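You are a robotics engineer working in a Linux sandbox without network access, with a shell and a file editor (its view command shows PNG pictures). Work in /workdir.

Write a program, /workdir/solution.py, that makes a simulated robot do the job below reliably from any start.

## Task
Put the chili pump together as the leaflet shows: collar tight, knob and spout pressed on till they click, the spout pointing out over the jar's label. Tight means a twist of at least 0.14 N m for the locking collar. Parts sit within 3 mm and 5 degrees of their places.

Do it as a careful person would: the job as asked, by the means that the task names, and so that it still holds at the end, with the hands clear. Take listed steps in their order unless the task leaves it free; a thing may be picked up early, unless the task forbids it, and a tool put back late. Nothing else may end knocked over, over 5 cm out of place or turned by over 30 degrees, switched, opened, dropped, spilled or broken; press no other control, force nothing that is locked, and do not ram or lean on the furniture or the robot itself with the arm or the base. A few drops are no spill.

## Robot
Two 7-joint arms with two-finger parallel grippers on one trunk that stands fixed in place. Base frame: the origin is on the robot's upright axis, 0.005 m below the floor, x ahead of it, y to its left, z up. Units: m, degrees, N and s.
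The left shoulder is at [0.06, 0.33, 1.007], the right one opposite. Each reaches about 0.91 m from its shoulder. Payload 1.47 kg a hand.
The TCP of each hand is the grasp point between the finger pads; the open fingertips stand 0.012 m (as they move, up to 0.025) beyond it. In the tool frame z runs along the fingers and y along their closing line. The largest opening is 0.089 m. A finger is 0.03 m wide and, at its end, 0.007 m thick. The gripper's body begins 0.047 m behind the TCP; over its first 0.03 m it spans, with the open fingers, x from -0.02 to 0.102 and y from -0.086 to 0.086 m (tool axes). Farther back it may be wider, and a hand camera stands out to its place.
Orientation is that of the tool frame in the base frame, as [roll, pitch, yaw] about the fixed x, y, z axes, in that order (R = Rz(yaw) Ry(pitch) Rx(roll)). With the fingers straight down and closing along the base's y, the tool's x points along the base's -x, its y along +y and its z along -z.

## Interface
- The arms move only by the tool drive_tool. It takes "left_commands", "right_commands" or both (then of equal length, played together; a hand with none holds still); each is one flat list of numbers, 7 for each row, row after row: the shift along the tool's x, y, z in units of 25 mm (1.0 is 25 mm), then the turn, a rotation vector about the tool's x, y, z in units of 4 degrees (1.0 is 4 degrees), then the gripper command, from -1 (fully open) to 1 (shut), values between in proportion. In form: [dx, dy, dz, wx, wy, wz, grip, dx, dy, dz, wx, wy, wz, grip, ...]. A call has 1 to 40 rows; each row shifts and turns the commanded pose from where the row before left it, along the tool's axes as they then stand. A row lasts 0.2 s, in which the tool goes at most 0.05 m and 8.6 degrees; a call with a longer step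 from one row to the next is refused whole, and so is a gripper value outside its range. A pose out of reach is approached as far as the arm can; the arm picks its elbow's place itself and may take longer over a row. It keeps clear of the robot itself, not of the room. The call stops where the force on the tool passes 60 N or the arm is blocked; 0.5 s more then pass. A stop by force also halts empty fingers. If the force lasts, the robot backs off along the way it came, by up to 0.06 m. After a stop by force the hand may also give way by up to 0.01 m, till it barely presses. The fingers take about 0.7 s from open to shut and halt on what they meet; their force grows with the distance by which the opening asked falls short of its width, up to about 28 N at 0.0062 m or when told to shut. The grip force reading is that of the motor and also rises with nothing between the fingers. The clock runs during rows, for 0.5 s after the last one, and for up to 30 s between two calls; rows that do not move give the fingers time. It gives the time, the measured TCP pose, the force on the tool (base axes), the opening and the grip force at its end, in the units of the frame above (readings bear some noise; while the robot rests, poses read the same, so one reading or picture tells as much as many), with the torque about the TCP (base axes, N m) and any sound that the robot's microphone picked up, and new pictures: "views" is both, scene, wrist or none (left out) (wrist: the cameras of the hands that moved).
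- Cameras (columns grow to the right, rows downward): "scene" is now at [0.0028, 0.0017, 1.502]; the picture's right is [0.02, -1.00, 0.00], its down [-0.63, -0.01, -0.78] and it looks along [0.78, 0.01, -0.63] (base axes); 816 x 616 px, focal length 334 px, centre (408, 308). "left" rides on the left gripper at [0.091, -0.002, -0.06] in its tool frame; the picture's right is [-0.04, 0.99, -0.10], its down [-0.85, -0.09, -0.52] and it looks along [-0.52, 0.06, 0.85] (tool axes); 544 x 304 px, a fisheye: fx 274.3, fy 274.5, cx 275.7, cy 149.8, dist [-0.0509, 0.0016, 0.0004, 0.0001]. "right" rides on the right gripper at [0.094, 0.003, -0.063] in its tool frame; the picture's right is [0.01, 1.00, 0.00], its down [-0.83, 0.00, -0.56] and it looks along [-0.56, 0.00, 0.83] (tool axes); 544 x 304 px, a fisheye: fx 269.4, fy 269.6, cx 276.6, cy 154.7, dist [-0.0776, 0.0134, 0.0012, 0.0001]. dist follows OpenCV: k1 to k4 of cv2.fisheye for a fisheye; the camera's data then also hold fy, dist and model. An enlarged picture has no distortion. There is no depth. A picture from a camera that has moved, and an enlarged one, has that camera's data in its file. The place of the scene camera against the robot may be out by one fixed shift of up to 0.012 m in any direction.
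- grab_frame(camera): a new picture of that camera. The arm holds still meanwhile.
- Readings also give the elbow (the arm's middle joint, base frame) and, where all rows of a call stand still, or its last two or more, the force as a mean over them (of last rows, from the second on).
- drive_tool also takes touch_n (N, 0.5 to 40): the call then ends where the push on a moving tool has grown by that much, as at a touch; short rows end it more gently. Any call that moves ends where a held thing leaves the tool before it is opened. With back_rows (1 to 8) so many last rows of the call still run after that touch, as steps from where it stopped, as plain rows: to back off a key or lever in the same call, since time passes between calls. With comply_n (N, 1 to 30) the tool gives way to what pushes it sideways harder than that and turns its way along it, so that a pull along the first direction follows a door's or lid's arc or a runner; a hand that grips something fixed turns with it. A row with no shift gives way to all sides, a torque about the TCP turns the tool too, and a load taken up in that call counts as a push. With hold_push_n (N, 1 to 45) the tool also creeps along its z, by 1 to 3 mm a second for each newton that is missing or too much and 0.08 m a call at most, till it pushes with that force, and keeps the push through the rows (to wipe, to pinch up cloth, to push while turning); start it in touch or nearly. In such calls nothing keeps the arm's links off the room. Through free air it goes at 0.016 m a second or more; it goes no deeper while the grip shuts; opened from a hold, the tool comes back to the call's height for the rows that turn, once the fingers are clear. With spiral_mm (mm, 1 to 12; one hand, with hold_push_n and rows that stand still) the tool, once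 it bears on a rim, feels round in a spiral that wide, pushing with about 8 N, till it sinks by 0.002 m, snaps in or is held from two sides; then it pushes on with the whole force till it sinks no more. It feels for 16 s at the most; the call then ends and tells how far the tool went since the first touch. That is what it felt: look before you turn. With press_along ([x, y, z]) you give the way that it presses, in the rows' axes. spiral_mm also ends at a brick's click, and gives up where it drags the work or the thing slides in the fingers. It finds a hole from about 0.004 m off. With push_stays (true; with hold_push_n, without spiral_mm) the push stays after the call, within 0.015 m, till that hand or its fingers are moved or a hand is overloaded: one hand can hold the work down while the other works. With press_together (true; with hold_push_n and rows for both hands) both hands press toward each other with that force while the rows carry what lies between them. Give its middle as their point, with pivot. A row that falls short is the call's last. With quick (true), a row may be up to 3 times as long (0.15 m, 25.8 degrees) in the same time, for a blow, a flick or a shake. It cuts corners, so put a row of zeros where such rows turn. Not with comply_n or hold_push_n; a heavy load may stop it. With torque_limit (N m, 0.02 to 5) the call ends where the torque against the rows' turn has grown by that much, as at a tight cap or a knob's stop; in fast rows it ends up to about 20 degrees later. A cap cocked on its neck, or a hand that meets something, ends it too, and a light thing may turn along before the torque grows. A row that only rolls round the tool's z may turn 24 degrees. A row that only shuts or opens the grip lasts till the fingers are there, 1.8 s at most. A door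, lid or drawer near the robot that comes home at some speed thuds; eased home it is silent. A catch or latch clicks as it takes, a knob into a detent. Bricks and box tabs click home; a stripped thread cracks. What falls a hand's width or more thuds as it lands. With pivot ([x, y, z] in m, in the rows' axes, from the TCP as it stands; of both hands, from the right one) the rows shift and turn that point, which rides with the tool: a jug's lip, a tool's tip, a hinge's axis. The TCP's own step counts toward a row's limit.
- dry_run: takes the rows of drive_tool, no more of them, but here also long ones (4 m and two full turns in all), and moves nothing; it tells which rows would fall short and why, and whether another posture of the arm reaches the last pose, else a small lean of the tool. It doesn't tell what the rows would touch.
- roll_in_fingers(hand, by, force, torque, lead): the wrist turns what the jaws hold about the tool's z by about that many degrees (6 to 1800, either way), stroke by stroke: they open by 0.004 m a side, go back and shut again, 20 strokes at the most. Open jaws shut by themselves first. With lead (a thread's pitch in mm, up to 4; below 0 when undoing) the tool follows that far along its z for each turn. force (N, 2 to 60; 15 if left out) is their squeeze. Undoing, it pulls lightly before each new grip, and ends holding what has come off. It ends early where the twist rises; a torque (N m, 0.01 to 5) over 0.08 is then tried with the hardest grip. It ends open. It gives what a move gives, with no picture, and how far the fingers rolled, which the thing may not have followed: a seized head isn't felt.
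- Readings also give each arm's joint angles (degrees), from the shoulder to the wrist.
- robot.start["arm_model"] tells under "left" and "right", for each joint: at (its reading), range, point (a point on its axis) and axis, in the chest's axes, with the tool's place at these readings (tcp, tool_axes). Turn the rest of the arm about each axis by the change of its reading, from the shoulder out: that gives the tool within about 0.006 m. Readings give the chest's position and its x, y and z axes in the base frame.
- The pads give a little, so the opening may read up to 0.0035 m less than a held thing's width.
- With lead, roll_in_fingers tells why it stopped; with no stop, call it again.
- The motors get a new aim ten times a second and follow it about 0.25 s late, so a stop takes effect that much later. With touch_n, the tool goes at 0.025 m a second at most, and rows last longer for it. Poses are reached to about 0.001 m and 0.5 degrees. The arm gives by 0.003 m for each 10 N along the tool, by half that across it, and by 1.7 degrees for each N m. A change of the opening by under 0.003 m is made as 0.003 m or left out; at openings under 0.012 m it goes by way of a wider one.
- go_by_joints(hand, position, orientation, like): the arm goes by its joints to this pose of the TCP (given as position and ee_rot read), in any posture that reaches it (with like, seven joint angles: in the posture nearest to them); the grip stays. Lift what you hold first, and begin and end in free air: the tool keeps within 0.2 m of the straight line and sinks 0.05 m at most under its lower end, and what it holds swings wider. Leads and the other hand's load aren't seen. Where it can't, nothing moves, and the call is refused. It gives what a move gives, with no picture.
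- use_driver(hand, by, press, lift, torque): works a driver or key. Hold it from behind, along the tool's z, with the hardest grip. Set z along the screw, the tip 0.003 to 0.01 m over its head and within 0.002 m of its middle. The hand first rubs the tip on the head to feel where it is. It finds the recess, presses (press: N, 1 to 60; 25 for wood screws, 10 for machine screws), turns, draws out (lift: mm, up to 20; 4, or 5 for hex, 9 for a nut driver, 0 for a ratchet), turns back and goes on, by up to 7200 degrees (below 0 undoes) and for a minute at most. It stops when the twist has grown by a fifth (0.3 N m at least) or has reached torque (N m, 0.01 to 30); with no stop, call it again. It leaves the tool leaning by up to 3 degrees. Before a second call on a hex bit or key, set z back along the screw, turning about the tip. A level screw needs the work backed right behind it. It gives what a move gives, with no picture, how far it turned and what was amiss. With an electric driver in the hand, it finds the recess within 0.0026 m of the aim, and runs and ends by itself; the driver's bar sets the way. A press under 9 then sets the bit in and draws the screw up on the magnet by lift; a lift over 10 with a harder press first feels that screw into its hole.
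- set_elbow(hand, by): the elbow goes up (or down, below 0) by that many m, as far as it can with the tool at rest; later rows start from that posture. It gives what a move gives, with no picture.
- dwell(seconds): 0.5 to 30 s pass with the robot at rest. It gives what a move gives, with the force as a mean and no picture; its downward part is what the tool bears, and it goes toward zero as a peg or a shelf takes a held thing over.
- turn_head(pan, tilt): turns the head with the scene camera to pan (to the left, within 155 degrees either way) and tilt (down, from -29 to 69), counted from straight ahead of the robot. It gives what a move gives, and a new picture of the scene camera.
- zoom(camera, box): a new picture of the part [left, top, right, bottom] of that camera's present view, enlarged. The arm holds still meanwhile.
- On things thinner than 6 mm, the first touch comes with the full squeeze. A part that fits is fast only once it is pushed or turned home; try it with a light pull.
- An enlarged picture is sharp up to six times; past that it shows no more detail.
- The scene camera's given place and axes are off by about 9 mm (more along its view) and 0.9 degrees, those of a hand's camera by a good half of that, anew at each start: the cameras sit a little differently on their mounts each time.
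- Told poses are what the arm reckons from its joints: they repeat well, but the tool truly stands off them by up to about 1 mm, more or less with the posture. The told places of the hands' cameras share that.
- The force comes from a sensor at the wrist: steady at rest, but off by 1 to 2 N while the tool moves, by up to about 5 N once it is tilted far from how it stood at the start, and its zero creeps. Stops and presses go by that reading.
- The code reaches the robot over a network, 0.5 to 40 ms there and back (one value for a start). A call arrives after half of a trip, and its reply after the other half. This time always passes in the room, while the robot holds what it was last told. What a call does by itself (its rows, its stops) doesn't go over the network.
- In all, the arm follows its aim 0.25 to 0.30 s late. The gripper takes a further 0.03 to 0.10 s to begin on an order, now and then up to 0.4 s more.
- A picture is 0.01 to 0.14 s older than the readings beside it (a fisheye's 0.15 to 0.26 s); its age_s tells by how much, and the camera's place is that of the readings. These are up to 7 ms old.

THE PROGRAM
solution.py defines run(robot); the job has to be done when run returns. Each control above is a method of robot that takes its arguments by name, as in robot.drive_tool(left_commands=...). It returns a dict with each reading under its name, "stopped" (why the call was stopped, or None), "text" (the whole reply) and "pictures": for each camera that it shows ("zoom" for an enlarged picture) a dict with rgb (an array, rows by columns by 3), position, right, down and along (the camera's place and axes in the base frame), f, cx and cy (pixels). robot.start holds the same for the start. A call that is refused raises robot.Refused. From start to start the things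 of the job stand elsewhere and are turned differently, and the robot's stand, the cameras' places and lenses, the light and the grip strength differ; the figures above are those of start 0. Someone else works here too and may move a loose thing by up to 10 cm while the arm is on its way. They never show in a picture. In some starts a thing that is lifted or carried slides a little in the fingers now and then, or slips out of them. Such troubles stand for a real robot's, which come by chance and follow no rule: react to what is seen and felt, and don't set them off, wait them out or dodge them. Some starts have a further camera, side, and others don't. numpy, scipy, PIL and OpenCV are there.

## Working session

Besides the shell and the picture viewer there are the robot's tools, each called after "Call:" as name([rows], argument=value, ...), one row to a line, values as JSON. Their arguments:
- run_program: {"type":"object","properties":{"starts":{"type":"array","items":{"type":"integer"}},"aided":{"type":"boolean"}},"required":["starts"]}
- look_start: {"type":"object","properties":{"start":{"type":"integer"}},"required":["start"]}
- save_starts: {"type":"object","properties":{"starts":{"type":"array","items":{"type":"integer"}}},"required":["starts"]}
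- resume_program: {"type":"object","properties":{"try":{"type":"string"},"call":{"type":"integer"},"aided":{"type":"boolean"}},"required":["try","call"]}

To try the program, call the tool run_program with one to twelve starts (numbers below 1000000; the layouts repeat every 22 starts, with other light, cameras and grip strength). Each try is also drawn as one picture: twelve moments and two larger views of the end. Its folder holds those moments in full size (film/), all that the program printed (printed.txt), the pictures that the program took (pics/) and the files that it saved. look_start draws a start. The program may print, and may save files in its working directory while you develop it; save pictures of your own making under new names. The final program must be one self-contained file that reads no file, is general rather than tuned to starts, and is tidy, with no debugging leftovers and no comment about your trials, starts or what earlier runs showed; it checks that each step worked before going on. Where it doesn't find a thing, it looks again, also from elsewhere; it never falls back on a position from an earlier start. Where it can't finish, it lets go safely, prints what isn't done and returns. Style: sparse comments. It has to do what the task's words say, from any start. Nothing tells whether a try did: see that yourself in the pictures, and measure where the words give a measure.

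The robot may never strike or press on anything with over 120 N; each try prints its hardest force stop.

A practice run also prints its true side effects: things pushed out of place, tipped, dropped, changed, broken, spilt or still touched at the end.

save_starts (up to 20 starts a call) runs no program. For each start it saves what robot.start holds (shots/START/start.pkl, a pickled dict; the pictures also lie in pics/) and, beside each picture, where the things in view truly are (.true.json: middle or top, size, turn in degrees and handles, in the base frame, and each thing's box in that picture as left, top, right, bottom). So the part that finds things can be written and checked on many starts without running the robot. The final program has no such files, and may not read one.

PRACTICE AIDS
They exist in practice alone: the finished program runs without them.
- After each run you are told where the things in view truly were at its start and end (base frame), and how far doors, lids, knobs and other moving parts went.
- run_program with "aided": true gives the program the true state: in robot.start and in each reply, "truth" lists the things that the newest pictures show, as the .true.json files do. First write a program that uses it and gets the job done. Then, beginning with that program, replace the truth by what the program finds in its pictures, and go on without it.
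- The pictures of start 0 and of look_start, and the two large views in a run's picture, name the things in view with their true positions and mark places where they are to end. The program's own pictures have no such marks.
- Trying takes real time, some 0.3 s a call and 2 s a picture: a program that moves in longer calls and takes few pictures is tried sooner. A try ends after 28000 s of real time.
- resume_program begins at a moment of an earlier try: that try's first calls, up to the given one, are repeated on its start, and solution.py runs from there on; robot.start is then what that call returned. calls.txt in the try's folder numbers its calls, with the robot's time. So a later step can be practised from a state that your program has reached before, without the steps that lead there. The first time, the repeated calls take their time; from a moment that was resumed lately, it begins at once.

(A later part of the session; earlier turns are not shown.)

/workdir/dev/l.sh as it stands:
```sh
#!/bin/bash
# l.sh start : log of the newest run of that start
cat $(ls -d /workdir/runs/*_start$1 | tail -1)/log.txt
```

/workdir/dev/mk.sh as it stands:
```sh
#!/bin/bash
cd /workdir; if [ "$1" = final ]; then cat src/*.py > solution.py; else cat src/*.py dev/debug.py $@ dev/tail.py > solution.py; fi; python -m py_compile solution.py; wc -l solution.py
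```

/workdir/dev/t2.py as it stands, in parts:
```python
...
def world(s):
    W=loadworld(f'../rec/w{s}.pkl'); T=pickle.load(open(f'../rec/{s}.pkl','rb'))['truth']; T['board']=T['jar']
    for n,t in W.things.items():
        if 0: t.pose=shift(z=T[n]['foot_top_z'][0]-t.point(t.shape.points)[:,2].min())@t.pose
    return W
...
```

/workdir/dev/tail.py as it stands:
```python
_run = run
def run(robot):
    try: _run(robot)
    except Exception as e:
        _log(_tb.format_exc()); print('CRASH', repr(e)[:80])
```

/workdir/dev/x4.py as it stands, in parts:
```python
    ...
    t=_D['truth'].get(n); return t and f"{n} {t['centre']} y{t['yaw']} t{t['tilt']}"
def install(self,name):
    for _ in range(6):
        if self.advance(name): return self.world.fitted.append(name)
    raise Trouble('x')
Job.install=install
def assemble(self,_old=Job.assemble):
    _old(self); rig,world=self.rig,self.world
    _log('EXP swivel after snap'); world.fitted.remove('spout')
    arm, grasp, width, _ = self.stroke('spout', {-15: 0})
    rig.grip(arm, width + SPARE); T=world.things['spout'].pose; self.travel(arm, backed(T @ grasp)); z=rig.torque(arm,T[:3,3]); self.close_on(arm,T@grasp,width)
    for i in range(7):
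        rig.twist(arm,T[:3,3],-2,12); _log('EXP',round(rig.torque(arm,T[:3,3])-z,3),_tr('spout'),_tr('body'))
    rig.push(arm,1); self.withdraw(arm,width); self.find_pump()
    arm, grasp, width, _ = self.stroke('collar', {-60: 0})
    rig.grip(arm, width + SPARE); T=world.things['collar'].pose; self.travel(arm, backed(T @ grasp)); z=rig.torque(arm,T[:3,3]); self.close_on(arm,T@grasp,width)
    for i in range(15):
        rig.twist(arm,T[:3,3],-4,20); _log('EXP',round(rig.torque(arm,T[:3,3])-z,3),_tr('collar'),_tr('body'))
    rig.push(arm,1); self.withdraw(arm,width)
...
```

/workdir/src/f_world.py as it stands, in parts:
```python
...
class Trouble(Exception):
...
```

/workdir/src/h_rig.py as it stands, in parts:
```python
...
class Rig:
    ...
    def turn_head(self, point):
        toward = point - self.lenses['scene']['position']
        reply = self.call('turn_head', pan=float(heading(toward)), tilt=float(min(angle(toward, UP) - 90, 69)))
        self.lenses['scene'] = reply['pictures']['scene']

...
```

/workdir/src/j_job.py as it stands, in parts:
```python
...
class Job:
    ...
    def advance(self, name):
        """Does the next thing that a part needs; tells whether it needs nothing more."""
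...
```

Call:
run_program(starts=[21], aided=true)

```text
start 21: the program ran to its end; ended at 457 s after 354 calls; force stops 0; side effects: none; picture: runs/028_start21/film.png
truly, at the start (base frame, m): pump jar middle [0.64, 0.215, 0.804], turned 158.0 degrees; pump body middle [0.632, 0.038, 0.832], turned -133.0 degrees; pump plunger middle [0.67, -0.069, 0.801], turned -78.0 degrees; locking collar middle [0.57, -0.038, 0.761], turned 44.0 degrees; plunger knob middle [0.692, -0.13, 0.763], turned 62.0 degrees; pump spout middle [0.614, -0.248, 0.75], turned 115.0 degrees
truly, at the end (base frame, m): pump jar middle [0.641, 0.215, 0.804], turned 157.0 degrees; pump body middle [0.641, 0.215, 0.839], turned 157.0 degrees; pump plunger middle [0.631, 0.192, 0.92], turned -72.0 degrees; locking collar middle [0.631, 0.192, 0.916], turned 77.0 degrees; plunger knob middle [0.686, 0.098, 0.753], turned 154.0 degrees; pump spout middle [0.614, -0.248, 0.75], turned 115.0 degrees
Stopped: the knob is not in the fingers.
Not done: knob, spout.
```

```bash
cd /workdir && dev/l.sh 21 | awk '/advance knob/{f=1} f' | cut -c1-230 | head -70
```

```text
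 409.0  advance knob
 409.0   check -> body 0.88 [0.6409 0.2161 0.7564] lean 0.0@101 x@156.9 err [-0.1  1.1 -1.6] true yaw 157.0 tilt 0 d048 0.3s
 409.0   check -> knob 0.91 [ 0.6925 -0.1285  0.7496] lean 0.0@-159 x@-0.0 err [ 0.5  1.5 -2.4] true yaw 62.0 tilt 0 d049 0.2s
 409.0   pick w049
 409.0   pick -> ('right', np.float64(1.17), '[ 0.6913 -0.1306  0.7809] lean 150.0@60 x@60.0', '[0.6291 0.1916 0.9876] lean 150.0@37 x@36.9') 0.8s
 412.6   . r 2  [0.3401, -0.3296, 1.147] [-176.8, 30.2, -119.5] F [0.4, 0.0, 0.0] Mz 0.05 w 0.0485
 412.6   travel right [ 0.6763 -0.1566  0.8328] lean 150.0@60 x@60.0
 412.6    travel left [0.3401 0.33   1.1471] lean 165.0@-39 x@135.6
 418.8     . l 28  [0.34, 0.3294, 1.1473] [178.6, 14.9, 135.6] F [0.1, -0.2, 0.0] Mz 0.0 w 0.0595
 420.2    . l 2  [0.3401, 0.3294, 1.1473] [178.6, 14.9, 135.6] F [-0.1, 0.0, -0.2] Mz 0.0 w 0.0883
 428.9    . r 40  [0.6765, -0.1569, 0.9951] [-179.9, -30.1, 60.0] F [0.3, -0.1, 0.1] Mz 0.05 w 0.0485
 432.9    . r 17  [0.6762, -0.1558, 0.8326] [-179.9, -30.0, 60.0] F [0.4, -0.3, 0.0] Mz 0.06 w 0.0485
 432.9   check -> board 0.79 [ 0.6264 -0.045   0.74  ] lean 0.0@-101 x@-94.7 err [-0.6 -0.  -1. ] true yaw -95.0 tilt 0 d050 0.2s
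 432.9   check -> knob 0.88 [ 0.691  -0.1302  0.7489] lean 0.0@-132 x@-0.0 err [-1.  -0.2 -3.1] true yaw 62.0 tilt 0 d051 0.2s
 434.7   . r 4  [0.6809, -0.1477, 0.8108] [-179.9, -30.0, 60.0] F [0.4, -0.2, -0.1] Mz 0.05 w 0.0485
 437.8   . r 13 {'touch_n': 5} [0.6901, -0.1327, 0.7809] [-179.9, -30.0, 60.0] F [0.2, -0.1, 0.1] Mz 0.04 w 0.0485
 439.0   . r 2  [0.6902, -0.1329, 0.7809] [-179.9, -30.1, 60.0] F [0.3, -0.1, 0.0] Mz 0.05 w 0.036
 440.7   . r 6  [0.6897, -0.1328, 0.8162] [-179.9, -30.1, 60.0] F [0.3, -0.1, -0.2] Mz 0.05 w 0.036
 440.7   look_at_load -> 0.70 [ 0.6909 -0.1302  0.7851] lean 0.5@149 x@0.1 err [-0.2 -0.2 -1.9] true yaw 62.0 tilt 0 d052 0.2s
 440.7   place w052
 440.7   place -> ('[0.6291 0.1909 0.9875] lean 149.9@38 x@36.5', np.True_) 0.0s
 440.7   travel right [0.6291 0.1909 1.0155] lean 149.9@38 x@36.5
 446.0    . r 38  [0.662, 0.0186, 1.0152] [-179.9, -29.5, 48.8] F [0.6, -0.6, 0.1] Mz 0.07 w 0.0 heard: thud stopped in row 23 (right hand): the held thing left the tool
 446.0    TROUBLE in travel the knob is not in the fingers
 446.0  travel right [ 0.3399 -0.33    1.1471] lean 150.0@55 x@-119.7
 454.6   . r 40  [0.3394, -0.3292, 1.1471] [-176.9, 29.7, -119.3] F [0.5, -0.1, 0.1] Mz 0.05 w 0.0
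 455.6   . r 2  [0.3394, -0.3302, 1.1468] [-176.9, 29.7, -119.3] F [0.5, -0.1, 0.1] Mz 0.05 w 0.0
 457.1  . r 2  [0.3394, -0.3299, 1.1471] [-177.0, 29.8, -119.8] F [0.4, -0.2, 0.1] Mz 0.06 w 0.0888
```

```bash
cd /workdir && python - <<'E'
s=open('dev/x4.py').read()
a=s.index('def install'); b=s.index('def assemble')
s=s[:a]+'''def install(self,name):
    for _ in range(7):
        try:
            if self.advance(name): return self.world.fitted.append(name)
        except Trouble as t:
            print(name,t)
            if self.load: raise
    raise Trouble('x')
Job.install=install
'''+s[b:]
open('dev/x4.py','w').write(s)
E
dev/mk.sh dev/x4.py
```

```text
2011 solution.py
```

Call:
run_program(starts=[21], aided=true)

```text
start 21: the program ran to its end; ended at 682 s after 510 calls; force stops 0; side effects: none; picture: runs/029_start21/film.png
truly, at the start (base frame, m): pump jar middle [0.64, 0.215, 0.804], turned 158.0 degrees; pump body middle [0.632, 0.038, 0.832], turned -133.0 degrees; pump plunger middle [0.67, -0.069, 0.801], turned -78.0 degrees; locking collar middle [0.57, -0.038, 0.761], turned 44.0 degrees; plunger knob middle [0.692, -0.13, 0.763], turned 62.0 degrees; pump spout middle [0.614, -0.248, 0.75], turned 115.0 degrees
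truly, at the end (base frame, m): pump jar middle [0.652, 0.198, 0.804], turned 98.0 degrees; pump body middle [0.652, 0.197, 0.839], turned 98.0 degrees; pump plunger middle [0.628, 0.194, 0.92], turned -130.0 degrees; locking collar middle [0.627, 0.194, 0.916], turned 47.0 degrees; plunger knob middle [0.628, 0.194, 0.97], turned -19.0 degrees; pump spout middle [0.716, 0.206, 0.907], turned 98.0 degrees; pump parts board middle [0.627, -0.046, 0.758], turned -94.0 degrees
collar the grip is not as wide as the part
Not done: spout.
```

```bash
cd /workdir && dev/l.sh 21 | awk '/advance spout/{f=1} f' | grep -v "^ *[0-9.]* *\. [lr] [234] {'hold" | cut -c1-210 | head -130
```

```text
 520.7  advance spout
 520.7   check -> body 0.90 [0.6408 0.2174 0.7549] lean 0.0@126 x@157.9 err [-0.2  1.4 -3.1] true yaw 158.0 tilt 0 d061 0.3s
 520.7   check -> spout 0.89 [ 0.6528 -0.2685  0.7537] lean 98.6@107 x@115.5 err [ 1.5 -0.2 -1.6] true yaw 115.0 tilt 99 d062 0.1s
 520.7   pick w062
 520.7   pick -> ('left', np.float64(5.53), '[ 0.6447 -0.243   0.7706] lean 141.4@-72 x@-74.3', '[0.6348 0.2576 0.8959] lean 120.0@-22 x@157.9') 6.9s
 530.2   . l 2  [0.6318, 0.193, 1.0435] [179.2, 1.9, -22.4] F [0.0, -0.2, -0.3] Mz 0.0 w 0.0341
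 530.2   travel left [ 0.6328 -0.2074  0.8175] lean 141.4@-72 x@-74.3
 538.8    . l 40  [0.6335, -0.2073, 0.826] [-178.4, -38.4, -74.0] F [-0.2, -0.2, 0.0] Mz 0.02 w 0.0341
 540.1    . l 4  [0.6335, -0.2068, 0.8163] [-178.3, -38.3, -74.0] F [-0.2, -0.3, -0.1] Mz 0.03 w 0.0341
 540.1   check -> spout 0.86 [ 0.6518 -0.2693  0.7543] lean 99.2@107 x@114.7 err [ 0.5 -1.  -1.2] true yaw 115.0 tilt 99 d063 0.2s
 541.8   . l 4  [0.6367, -0.2227, 0.7978] [-178.6, -39.0, -73.9] F [0.4, 0.0, 0.0] Mz -0.04 w 0.0341
 544.9   . l 13 {'touch_n': 5} [0.6436, -0.2436, 0.7713] [-178.0, -39.1, -74.3] F [0.1, 0.3, -0.1] Mz -0.02 w 0.0341
 546.3   . l 2  [0.6437, -0.2436, 0.7712] [-178.0, -39.1, -74.8] F [0.0, 0.0, -0.3] Mz 0.0 w 0.0221
 548.0   . l 6  [0.6441, -0.2432, 0.806] [-178.0, -39.1, -74.8] F [0.0, 0.1, -0.4] Mz -0.01 w 0.0221
 548.0   look_at_load -> 0.67 [ 0.6522 -0.269   0.7887] lean 98.5@107 x@117.7 err [ 0.9 -0.8 -1.7] true yaw 115.0 tilt 99 d064 0.2s
 548.0   place w064
 548.0   place -> ('[0.6343 0.2575 0.8962] lean 120.7@-22 x@157.1', np.True_) 0.0s
 548.0   travel left [0.6343 0.2575 1.0162] lean 120.7@-22 x@157.1
 557.3    . l 40  [0.5926, -0.0619, 1.0855] [147.2, -26.7, 3.2] F [-0.1, 0.2, -0.3] Mz -0.01 w 0.0221
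 565.9    . l 40  [0.6136, 0.2601, 1.0365] [179.4, 59.1, 157.5] F [0.2, 0.3, -0.6] Mz -0.03 w 0.0221
 568.2    . l 9  [0.6321, 0.2579, 1.0148] [179.0, 59.5, 157.3] F [0.3, 0.1, -0.4] Mz -0.03 w 0.0221
 569.2    . l 2  [0.6345, 0.2575, 1.0157] [179.4, 59.0, 157.6] F [0.3, 0.2, -0.4] Mz -0.05 w 0.0221
 569.2   check -> body 0.90 [0.6424 0.2166 0.7571] lean 0.0@107 x@158.0 err [ 1.4  0.6 -0.9] true yaw 158.0 tilt 0 d065 0.2s
 569.2   place w065
 569.2   place -> ('[0.6359 0.2567 0.8983] lean 120.7@-22 x@157.2', np.True_) 0.0s
 569.2   travel left [0.6359 0.2567 0.9273] lean 120.7@-22 x@157.2
 572.8    . l 14  [0.6368, 0.257, 0.9272] [179.0, 59.6, 157.4] F [0.1, 0.0, -0.2] Mz -0.01 w 0.0221
 572.8   align 
 574.1    . l 2  [0.6356, 0.2559, 0.9276] [179.0, 59.6, 156.9] F [0.1, 0.3, -0.4] Mz -0.04 w 0.0221
 575.4    . l 2  [0.6357, 0.256, 0.9275] [178.1, 59.4, 155.6] F [0.1, 0.0, -0.2] Mz -0.02 w 0.0221
 575.4   align -> [0.6357 0.2563 0.8984] lean 120.3@-22 x@156.5 d066 0.7s
 575.4   sink 
 579.5    . l 19 {'touch_n': 3.5} [0.6367, 0.2561, 0.8996] [179.0, 59.9, 156.8] F [-0.2, 0.3, 0.6] Mz -0.02 w 0.0221 stopped in row 17 (left hand): TOUCH
 580.7    . l 5 {'touch_n': 3.5} [0.6357, 0.2564, 0.8982] [178.6, 59.9, 156.4] F [0.7, 0.0, -1.7] Mz 0.02 w 0.0221 heard: snap stopped in row 3 (left hand): TOUCH
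 582.0    . l 4 {'touch_n': 3.5} [0.6366, 0.256, 0.8986] [178.6, 59.8, 156.5] F [0.3, 0.1, 0.1] Mz -0.04 w 0.0221 stopped in row 4 (left hand): TOUCH
 582.0   sink -> (True, np.float64(0.0002)) 0.0s
 583.1   . l 2  [0.6367, 0.256, 0.8986] [178.6, 59.8, 156.5] F [-0.2, 0.1, 0.1] Mz -0.01 w 0.0341
 584.9   . l 6  [0.588, 0.2756, 0.9287] [178.6, 59.8, 156.5] F [0.2, 0.4, 0.1] Mz -0.06 w 0.0341
 584.9  advance -> ('spout', False, array([0.001 , 0.0003, 0.1244, 0.0205])) 9.3s
 584.9  advance spout
 584.9   check -> body 0.87 [0.6431 0.2161 0.7572] lean 0.0@-82 x@158.0 err [ 1.1  0.1 -0.8] true yaw 158.0 tilt 0 d067 0.3s
 584.9   check -> spout 0.85 [0.6566 0.2481 0.8741] lean 0.0@132 x@158.0 err [ 0.8 -0.1 -2.3] true yaw 158.0 tilt 0 d068 0.2s
 584.9  advance -> ('spout', True, array([0.0003, 0.0002, 0.0467, 0.044 ])) 0.8s
 584.9  EXP swivel after snap
 584.9  stroke -> ('left', '[-0.     -0.0029  0.0287] lean 170.0@90 x@-90.0', -15) 0.6s
 587.3  . l 2  [0.5881, 0.2756, 0.9284] [178.6, 59.8, 156.5] F [0.2, 0.1, 0.0] Mz -0.02 w 0.0341
 587.3  travel left [0.6617 0.2604 0.9616] lean 170.1@-112 x@68.0
 596.0   . l 40  [0.6617, 0.2594, 0.9707] [-179.9, 10.0, 68.1] F [0.1, 0.2, 0.0] Mz -0.01 w 0.0341
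 597.3   . l 4  [0.6618, 0.2601, 0.9616] [-179.9, 10.0, 68.1] F [0.1, 0.2, 0.2] Mz 0.0 w 0.0341
 602.1  . l 21 {'touch_n': 5} [0.6578, 0.2508, 0.9024] [-179.9, 10.0, 68.1] F [-0.1, 0.0, 0.1] Mz -0.01 w 0.0341
 603.2  . l 2  [0.6577, 0.2507, 0.9027] [-179.7, 9.6, 68.1] F [-0.6, -0.1, 0.4] Mz -0.03 w 0.0221
 604.4  EXP 0.138 spout [0.67, 0.275, 0.907] y156.0 t0 body [0.644, 0.215, 0.839] y156.0 t0
 605.5  EXP 0.301 spout [0.672, 0.274, 0.907] y155.0 t0 body [0.644, 0.216, 0.839] y155.0 t0
 606.7  EXP 0.3 spout [0.673, 0.274, 0.907] y153.0 t0 body [0.644, 0.216, 0.839] y153.0 t0
 607.8  EXP 0.308 spout [0.674, 0.274, 0.907] y152.0 t0 body [0.643, 0.217, 0.839] y152.0 t0
 609.0  EXP 0.316 spout [0.675, 0.273, 0.907] y150.0 t0 body [0.643, 0.217, 0.839] y151.0 t0
 610.1  EXP 0.296 spout [0.675, 0.273, 0.907] y149.0 t0 body [0.641, 0.217, 0.839] y149.0 t0
 611.3  EXP 0.296 spout [0.675, 0.273, 0.907] y148.0 t0 body [0.641, 0.218, 0.839] y148.0 t0
 613.0  . l 6 {'hold_push_n': 1} [0.6593, 0.2501, 0.9023] [179.6, 9.7, 54.3] F [1.9, 1.0, 2.1] Mz 0.19 w 0.0221
 614.2  . l 2  [0.6587, 0.2496, 0.9007] [-179.9, 10.0, 53.9] F [0.0, -0.2, -0.2] Mz -0.02 w 0.0341
 616.1  . l 7  [0.6649, 0.2583, 0.96] [180.0, 10.0, 53.9] F [-0.1, -0.2, -0.1] Mz -0.01 w 0.0341
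 616.1  check -> body 0.80 [0.6384 0.2179 0.7562] lean 0.0@122 x@148.0 err [-0.6  0.9 -1.8] true yaw 148.0 tilt 0 d069 0.3s
 616.1  stroke -> ('right', '[-0.0032  0.012   0.0245] lean 150.0@-75 x@-75.0', -60) 6.7s
 624.6  . r 2  [0.3402, -0.3304, 1.1471] [-177.6, 30.0, -120.0] F [0.8, -0.3, 0.4] Mz 0.09 w 0.0559
 624.6  travel right [0.6128 0.1561 0.9817] lean 150.0@73 x@73.0
 624.6   travel left [0.3401 0.33   1.1471] lean 165.0@-39 x@135.6
 631.4    . l 31  [0.3399, 0.329, 1.1472] [178.5, 14.7, 135.4] F [0.0, 0.1, 0.2] Mz -0.01 w 0.0341
 632.7   . l 2  [0.34, 0.329, 1.1472] [178.5, 14.7, 135.4] F [0.0, 0.0, 0.0] Mz -0.01 w 0.0888
 641.5   . r 40  [0.6062, 0.1462, 1.0421] [-177.9, -29.9, 68.2] F [0.6, -0.2, 0.6] Mz 0.07 w 0.0559
 644.3   . r 11  [0.6119, 0.1569, 0.9819] [180.0, -29.8, 73.2] F [0.6, -0.2, 0.6] Mz 0.06 w 0.0559
 649.0  . r 21 {'touch_n': 5} [0.623, 0.1852, 0.9294] [-179.9, -30.2, 73.1] F [0.7, -0.2, 0.5] Mz 0.08 w 0.0559
 650.7  . r 2  [0.623, 0.1852, 0.9296] [-179.8, -30.3, 73.0] F [0.9, -0.1, 0.7] Mz 0.09 w 0.0439
 651.9  EXP 0.186 collar [0.627, 0.197, 0.916] y100.0 t0 body [0.641, 0.218, 0.839] y146.0 t0
 653.0  EXP 0.17 collar [0.627, 0.198, 0.916] y96.0 t0 body [0.641, 0.219, 0.839] y146.0 t0
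 654.2  EXP 0.344 collar [0.628, 0.198, 0.916] y93.0 t0 body [0.642, 0.219, 0.839] y144.0 t0
 655.4  EXP 0.394 collar [0.628, 0.198, 0.916] y89.0 t0 body [0.644, 0.217, 0.839] y140.0 t0
 656.5  EXP 0.304 collar [0.629, 0.199, 0.916] y85.0 t0 body [0.646, 0.217, 0.839] y136.0 t0
 657.6  EXP 0.315 collar [0.629, 0.199, 0.916] y81.0 t0 body [0.647, 0.216, 0.839] y133.0 t0
 658.8  EXP 0.338 collar [0.628, 0.198, 0.916] y78.0 t0 body [0.648, 0.214, 0.839] y129.0 t0
 660.0  EXP 0.345 collar [0.629, 0.198, 0.916] y74.0 t0 body [0.65, 0.212, 0.839] y125.0 t0
 661.1  EXP 0.283 collar [0.629, 0.198, 0.916] y70.0 t0 body [0.651, 0.211, 0.839] y121.0 t0
 662.3  EXP 0.336 collar [0.629, 0.198, 0.916] y66.0 t0 body [0.651, 0.209, 0.839] y117.0 t0
 663.4  EXP 0.36 collar [0.629, 0.197, 0.916] y62.0 t0 body [0.652, 0.207, 0.839] y114.0 t0
 664.6  EXP 0.315 collar [0.63, 0.197, 0.916] y58.0 t0 body [0.653, 0.206, 0.839] y110.0 t0
 665.7  EXP 0.257 collar [0.629, 0.197, 0.916] y54.0 t0 body [0.653, 0.203, 0.839] y106.0 t0
 666.9  EXP 0.258 collar [0.629, 0.197, 0.916] y51.0 t0 body [0.654, 0.202, 0.839] y102.0 t0
 668.0  EXP 0.254 collar [0.629, 0.197, 0.916] y47.0 t0 body [0.654, 0.2, 0.839] y99.0 t0
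 669.8  . r 6 {'hold_push_n': 1} [0.616, 0.1913, 0.9288] [179.0, -31.3, 13.8] F [2.5, 2.0, 2.6] Mz 0.14 w 0.0439
 670.9  . r 2  [0.616, 0.1903, 0.9266] [178.0, -30.6, 13.8] F [0.6, -0.5, 0.7] Mz 0.06 w 0.0559
 672.9  . r 7  [0.5853, 0.1847, 0.978] [178.2, -30.6, 13.8] F [0.8, -0.4, 0.3] Mz 0.05 w 0.0559
 672.9  travel right [ 0.3399 -0.33    1.1471] lean 150.0@55 x@-119.6
 674.2   . r 0 {'hand': 'right', 'by': 0.04006327754148886} [0.5853, 0.1851, 0.9783] [178.1, -30.7, 13.8] F [1.0, -0.6, 0.2] Mz 0.06 w 0.0559
 682.3   . r 40  [0.4131, -0.1672, 1.1112] [-155.8, 13.4, -76.4] F [0.6, 0.2, 0.5] Mz 0.04 w 0.0559 the right forearm leant on something, up to 115 N hardest press of base, trunk or arm so far: 112 N stopped in
 682.3   TROUBLE in travel stopped in row 31 (right hand): the arm was blocked (forearm on something outside); the commanded pose is now the measured one
```

```bash
cd /workdir && dev/l.sh 21 | grep -B14 -A3 "not as wide" | cut -c1-210; dev/l.sh 21 | grep -c thud
```

```text
 182.3   check -> collar 0.97 [ 0.5712 -0.0371  0.7501] lean 0.0@136 x@-0.0 err [ 1.2  0.9 -1.4] true yaw 44.0 tilt 0 d027 0.2s
 182.3   pick w027
 182.3   pick -> ('left', np.float64(0.04), '[ 0.5712 -0.0371  0.7765] lean 180.0@-44 x@-30.0', '[0.6286 0.1945 0.9304] lean 180.0@-51 x@-7.1') 1.1s
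 186.3   . l 2  [0.6163, 0.1989, 1.0271] [179.7, -7.8, -22.0] F [-0.2, 0.2, -0.3] Mz -0.01 w 0.0557
 186.3   travel left [ 0.5712 -0.0371  0.8365] lean 180.0@-44 x@-30.0
 193.1    . l 31  [0.5729, -0.0368, 0.8352] [-179.7, -0.1, -29.9] F [-0.1, 0.1, 0.2] Mz -0.01 w 0.0557
 194.0    . l 2  [0.5711, -0.0367, 0.8362] [-179.9, 0.3, -29.9] F [-0.1, 0.1, -0.1] Mz -0.01 w 0.0557
 194.0   check -> board 0.74 [ 0.6266 -0.045   0.7408] lean 0.0@79 x@-94.7 err [-0.4  0.  -0.2] true yaw -95.0 tilt 0 d028 0.2s
 194.0   check -> collar 0.96 [ 0.5703 -0.0375  0.7499] lean 0.0@-95 x@-0.0 err [ 0.3  0.5 -1.6] true yaw 44.0 tilt 0 d029 0.2s
 195.9   . l 4  [0.5709, -0.0377, 0.8122] [179.6, -0.1, -29.9] F [0.1, 0.2, 0.0] Mz -0.01 w 0.0557
 199.0   . l 13 {'touch_n': 5} [0.5702, -0.0376, 0.7755] [-179.7, -0.2, -29.9] F [0.0, 0.2, 0.2] Mz -0.02 w 0.0557
 200.4   . l 2  [0.5703, -0.0373, 0.7757] [-179.8, -0.2, -30.0] F [0.0, 0.2, 0.1] Mz 0.0 w 0.0
 201.7   . l 2  [0.5699, -0.0373, 0.7756] [-179.8, -0.2, -30.0] F [-0.1, 0.2, 0.0] Mz -0.01 w 0.0557
 203.5   . l 6  [0.57, -0.0376, 0.8355] [-179.8, -0.2, -29.9] F [-0.3, 0.1, -0.2] Mz -0.01 w 0.0557
 203.5   TROUBLE in advance the grip is not as wide as the part
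 203.5  advance collar
 203.5   check -> body 0.86 [0.6383 0.216  0.7576] lean 0.0@96 x@157.7 err [-0.7 -0.  -0.4] true yaw 158.0 tilt 0 d030 0.3s
 203.5   check -> collar 0.23 [ 0.5762 -0.0391  0.7518] lean 7.1@-153 x@-0.2 err [-37.8  62.3   0.2] true yaw 49.0 tilt 0 d031 0.2s
0
```

```bash
cd /workdir && dev/l.sh 21 | tail -5; ls runs/029_start21 | grep -v "^[dw][0-9]"; ls runs/029_start21/film; tail -4 runs/029_start21/calls.txt | cut -c1-400
```

```text
 672.9  . r 7  [0.5853, 0.1847, 0.978] [178.2, -30.6, 13.8] F [0.8, -0.4, 0.3] Mz 0.05 w 0.0559
 672.9  travel right [ 0.3399 -0.33    1.1471] lean 150.0@55 x@-119.6
 674.2   . r 0 {'hand': 'right', 'by': 0.04006327754148886} [0.5853, 0.1851, 0.9783] [178.1, -30.7, 13.8] F [1.0, -0.6, 0.2] Mz 0.06 w 0.0559
 682.3   . r 40  [0.4131, -0.1672, 1.1112] [-155.8, 13.4, -76.4] F [0.6, 0.2, 0.5] Mz 0.04 w 0.0559 the right forearm leant on something, up to 115 N hardest press of base, trunk or arm so far: 112 N stopped in row 31 (right hand): the arm was blocked (forearm on something outside)
 682.3   TROUBLE in travel stopped in row 31 (right hand): the arm was blocked (forearm on something outside); the commanded pose is now the measured one
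calls.txt
film
film.png
log.txt
pics
printed.txt
solution.py
00_0s.png
01_30s.png
02_52s.png
03_75s.png
04_102s.png
05_139s.png
06_199s.png
07_266s.png
08_336s.png
09_422s.png
10_596s.png
11_682s.png
507 670.9 s drive_tool
508 672.9 s drive_tool
509 674.2 s set_elbow
510 682.3 s drive_tool
```

View /workdir/runs/029_start21/film.png

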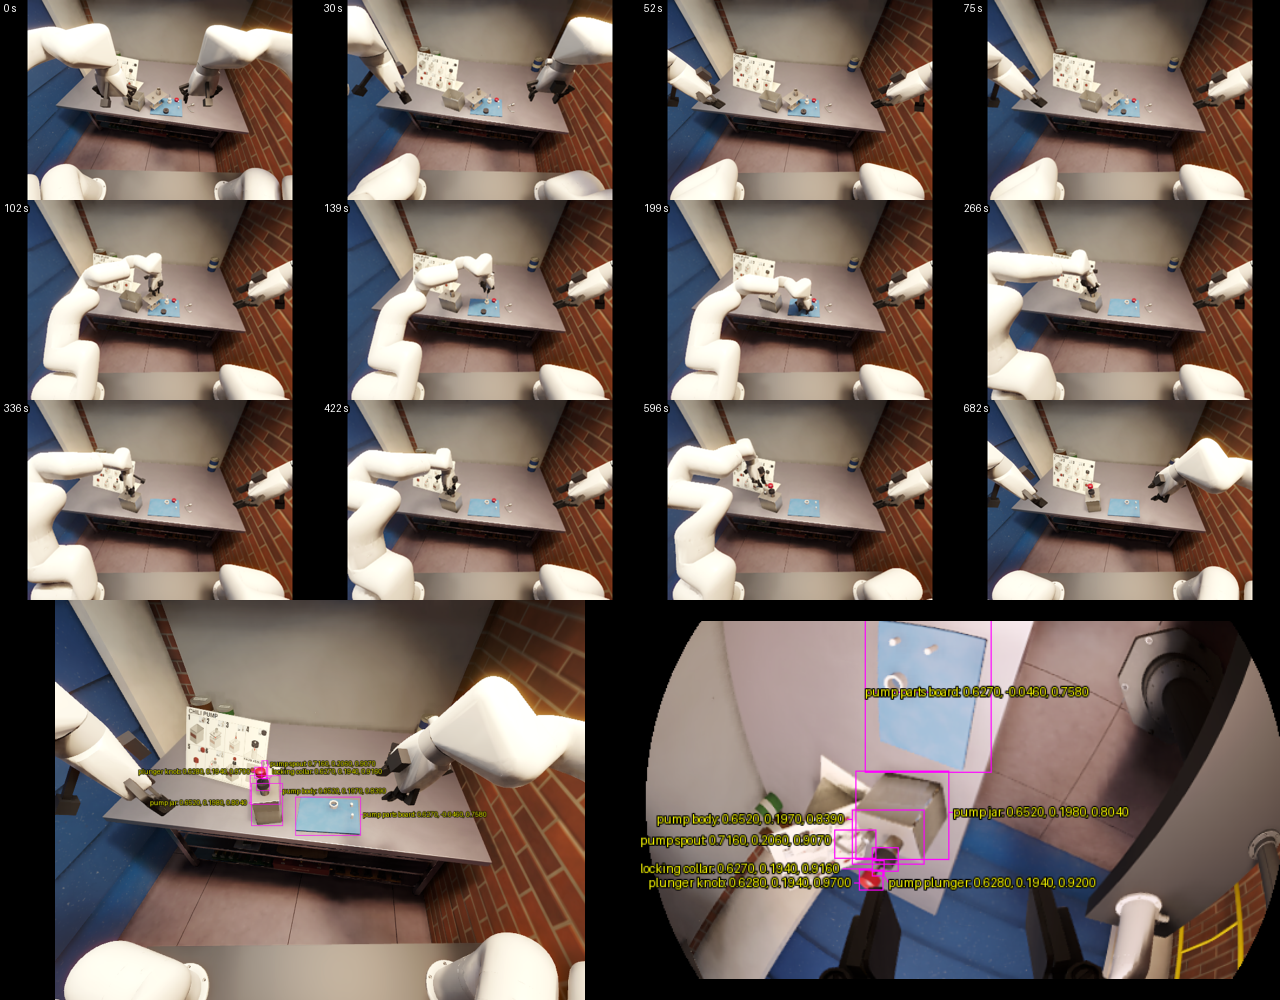

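```bash
cd /workdir && cat > solution.py <<'E'
import numpy as np, cv2
def run(robot):
    s=robot.start
    print({k:v for k,v in s.items() if k.startswith('right_')})
    ims=[]
    for pan,tilt in ((-60,20),(-90,25),(-120,25),(90,25)):
        r=robot.turn_head(pan=pan,tilt=tilt); ims.append(r['pictures']['scene']['rgb'])
    cv2.imwrite('m.png',np.vstack([np.hstack(ims[:2]),np.hstack(ims[2:])])[...,::-1])
E
```

```text
(no output)
```

Call:
resume_program(try="029_start21", call=510, aided=true)

```text
start 21: the program ran to its end; ended at 690 s after 4 calls; force stops 0; side effects: none; picture: runs/030_start21/film.png
truly, at the start (base frame, m): pump jar middle [0.64, 0.215, 0.804], turned 158.0 degrees; pump body middle [0.632, 0.038, 0.832], turned -133.0 degrees; pump plunger middle [0.67, -0.069, 0.801], turned -78.0 degrees; locking collar middle [0.57, -0.038, 0.761], turned 44.0 degrees; plunger knob middle [0.692, -0.13, 0.763], turned 62.0 degrees; pump spout middle [0.614, -0.248, 0.75], turned 115.0 degrees
truly, at the end (base frame, m): pump jar middle [0.652, 0.198, 0.804], turned 98.0 degrees; pump body middle [0.652, 0.197, 0.839], turned 98.0 degrees; pump plunger middle [0.628, 0.194, 0.92], turned -130.0 degrees; locking collar middle [0.627, 0.194, 0.916], turned 47.0 degrees; plunger knob middle [0.628, 0.194, 0.97], turned -19.0 degrees; pump spout middle [0.716, 0.206, 0.907], turned 98.0 degrees; pump parts board middle [0.627, -0.046, 0.758], turned -94.0 degrees
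{'right_position': [0.4132, -0.1672, 1.1113], 'right_ee_rot': [-155.8, 13.4, -76.4], 'right_force': [0.6, 0.2, 0.5], 'right_torque': [0.02, 0.11, 0.04], 'right_gripper_width': 0.0559, 'right_finger_force': 0.0, 'right_joint angles': [53.3, -42.3, -23.9, 135.9, -13.7, 56.7, 115.3], 'right_elbow': [-0.02, -0.4721, 1.2558]}
```

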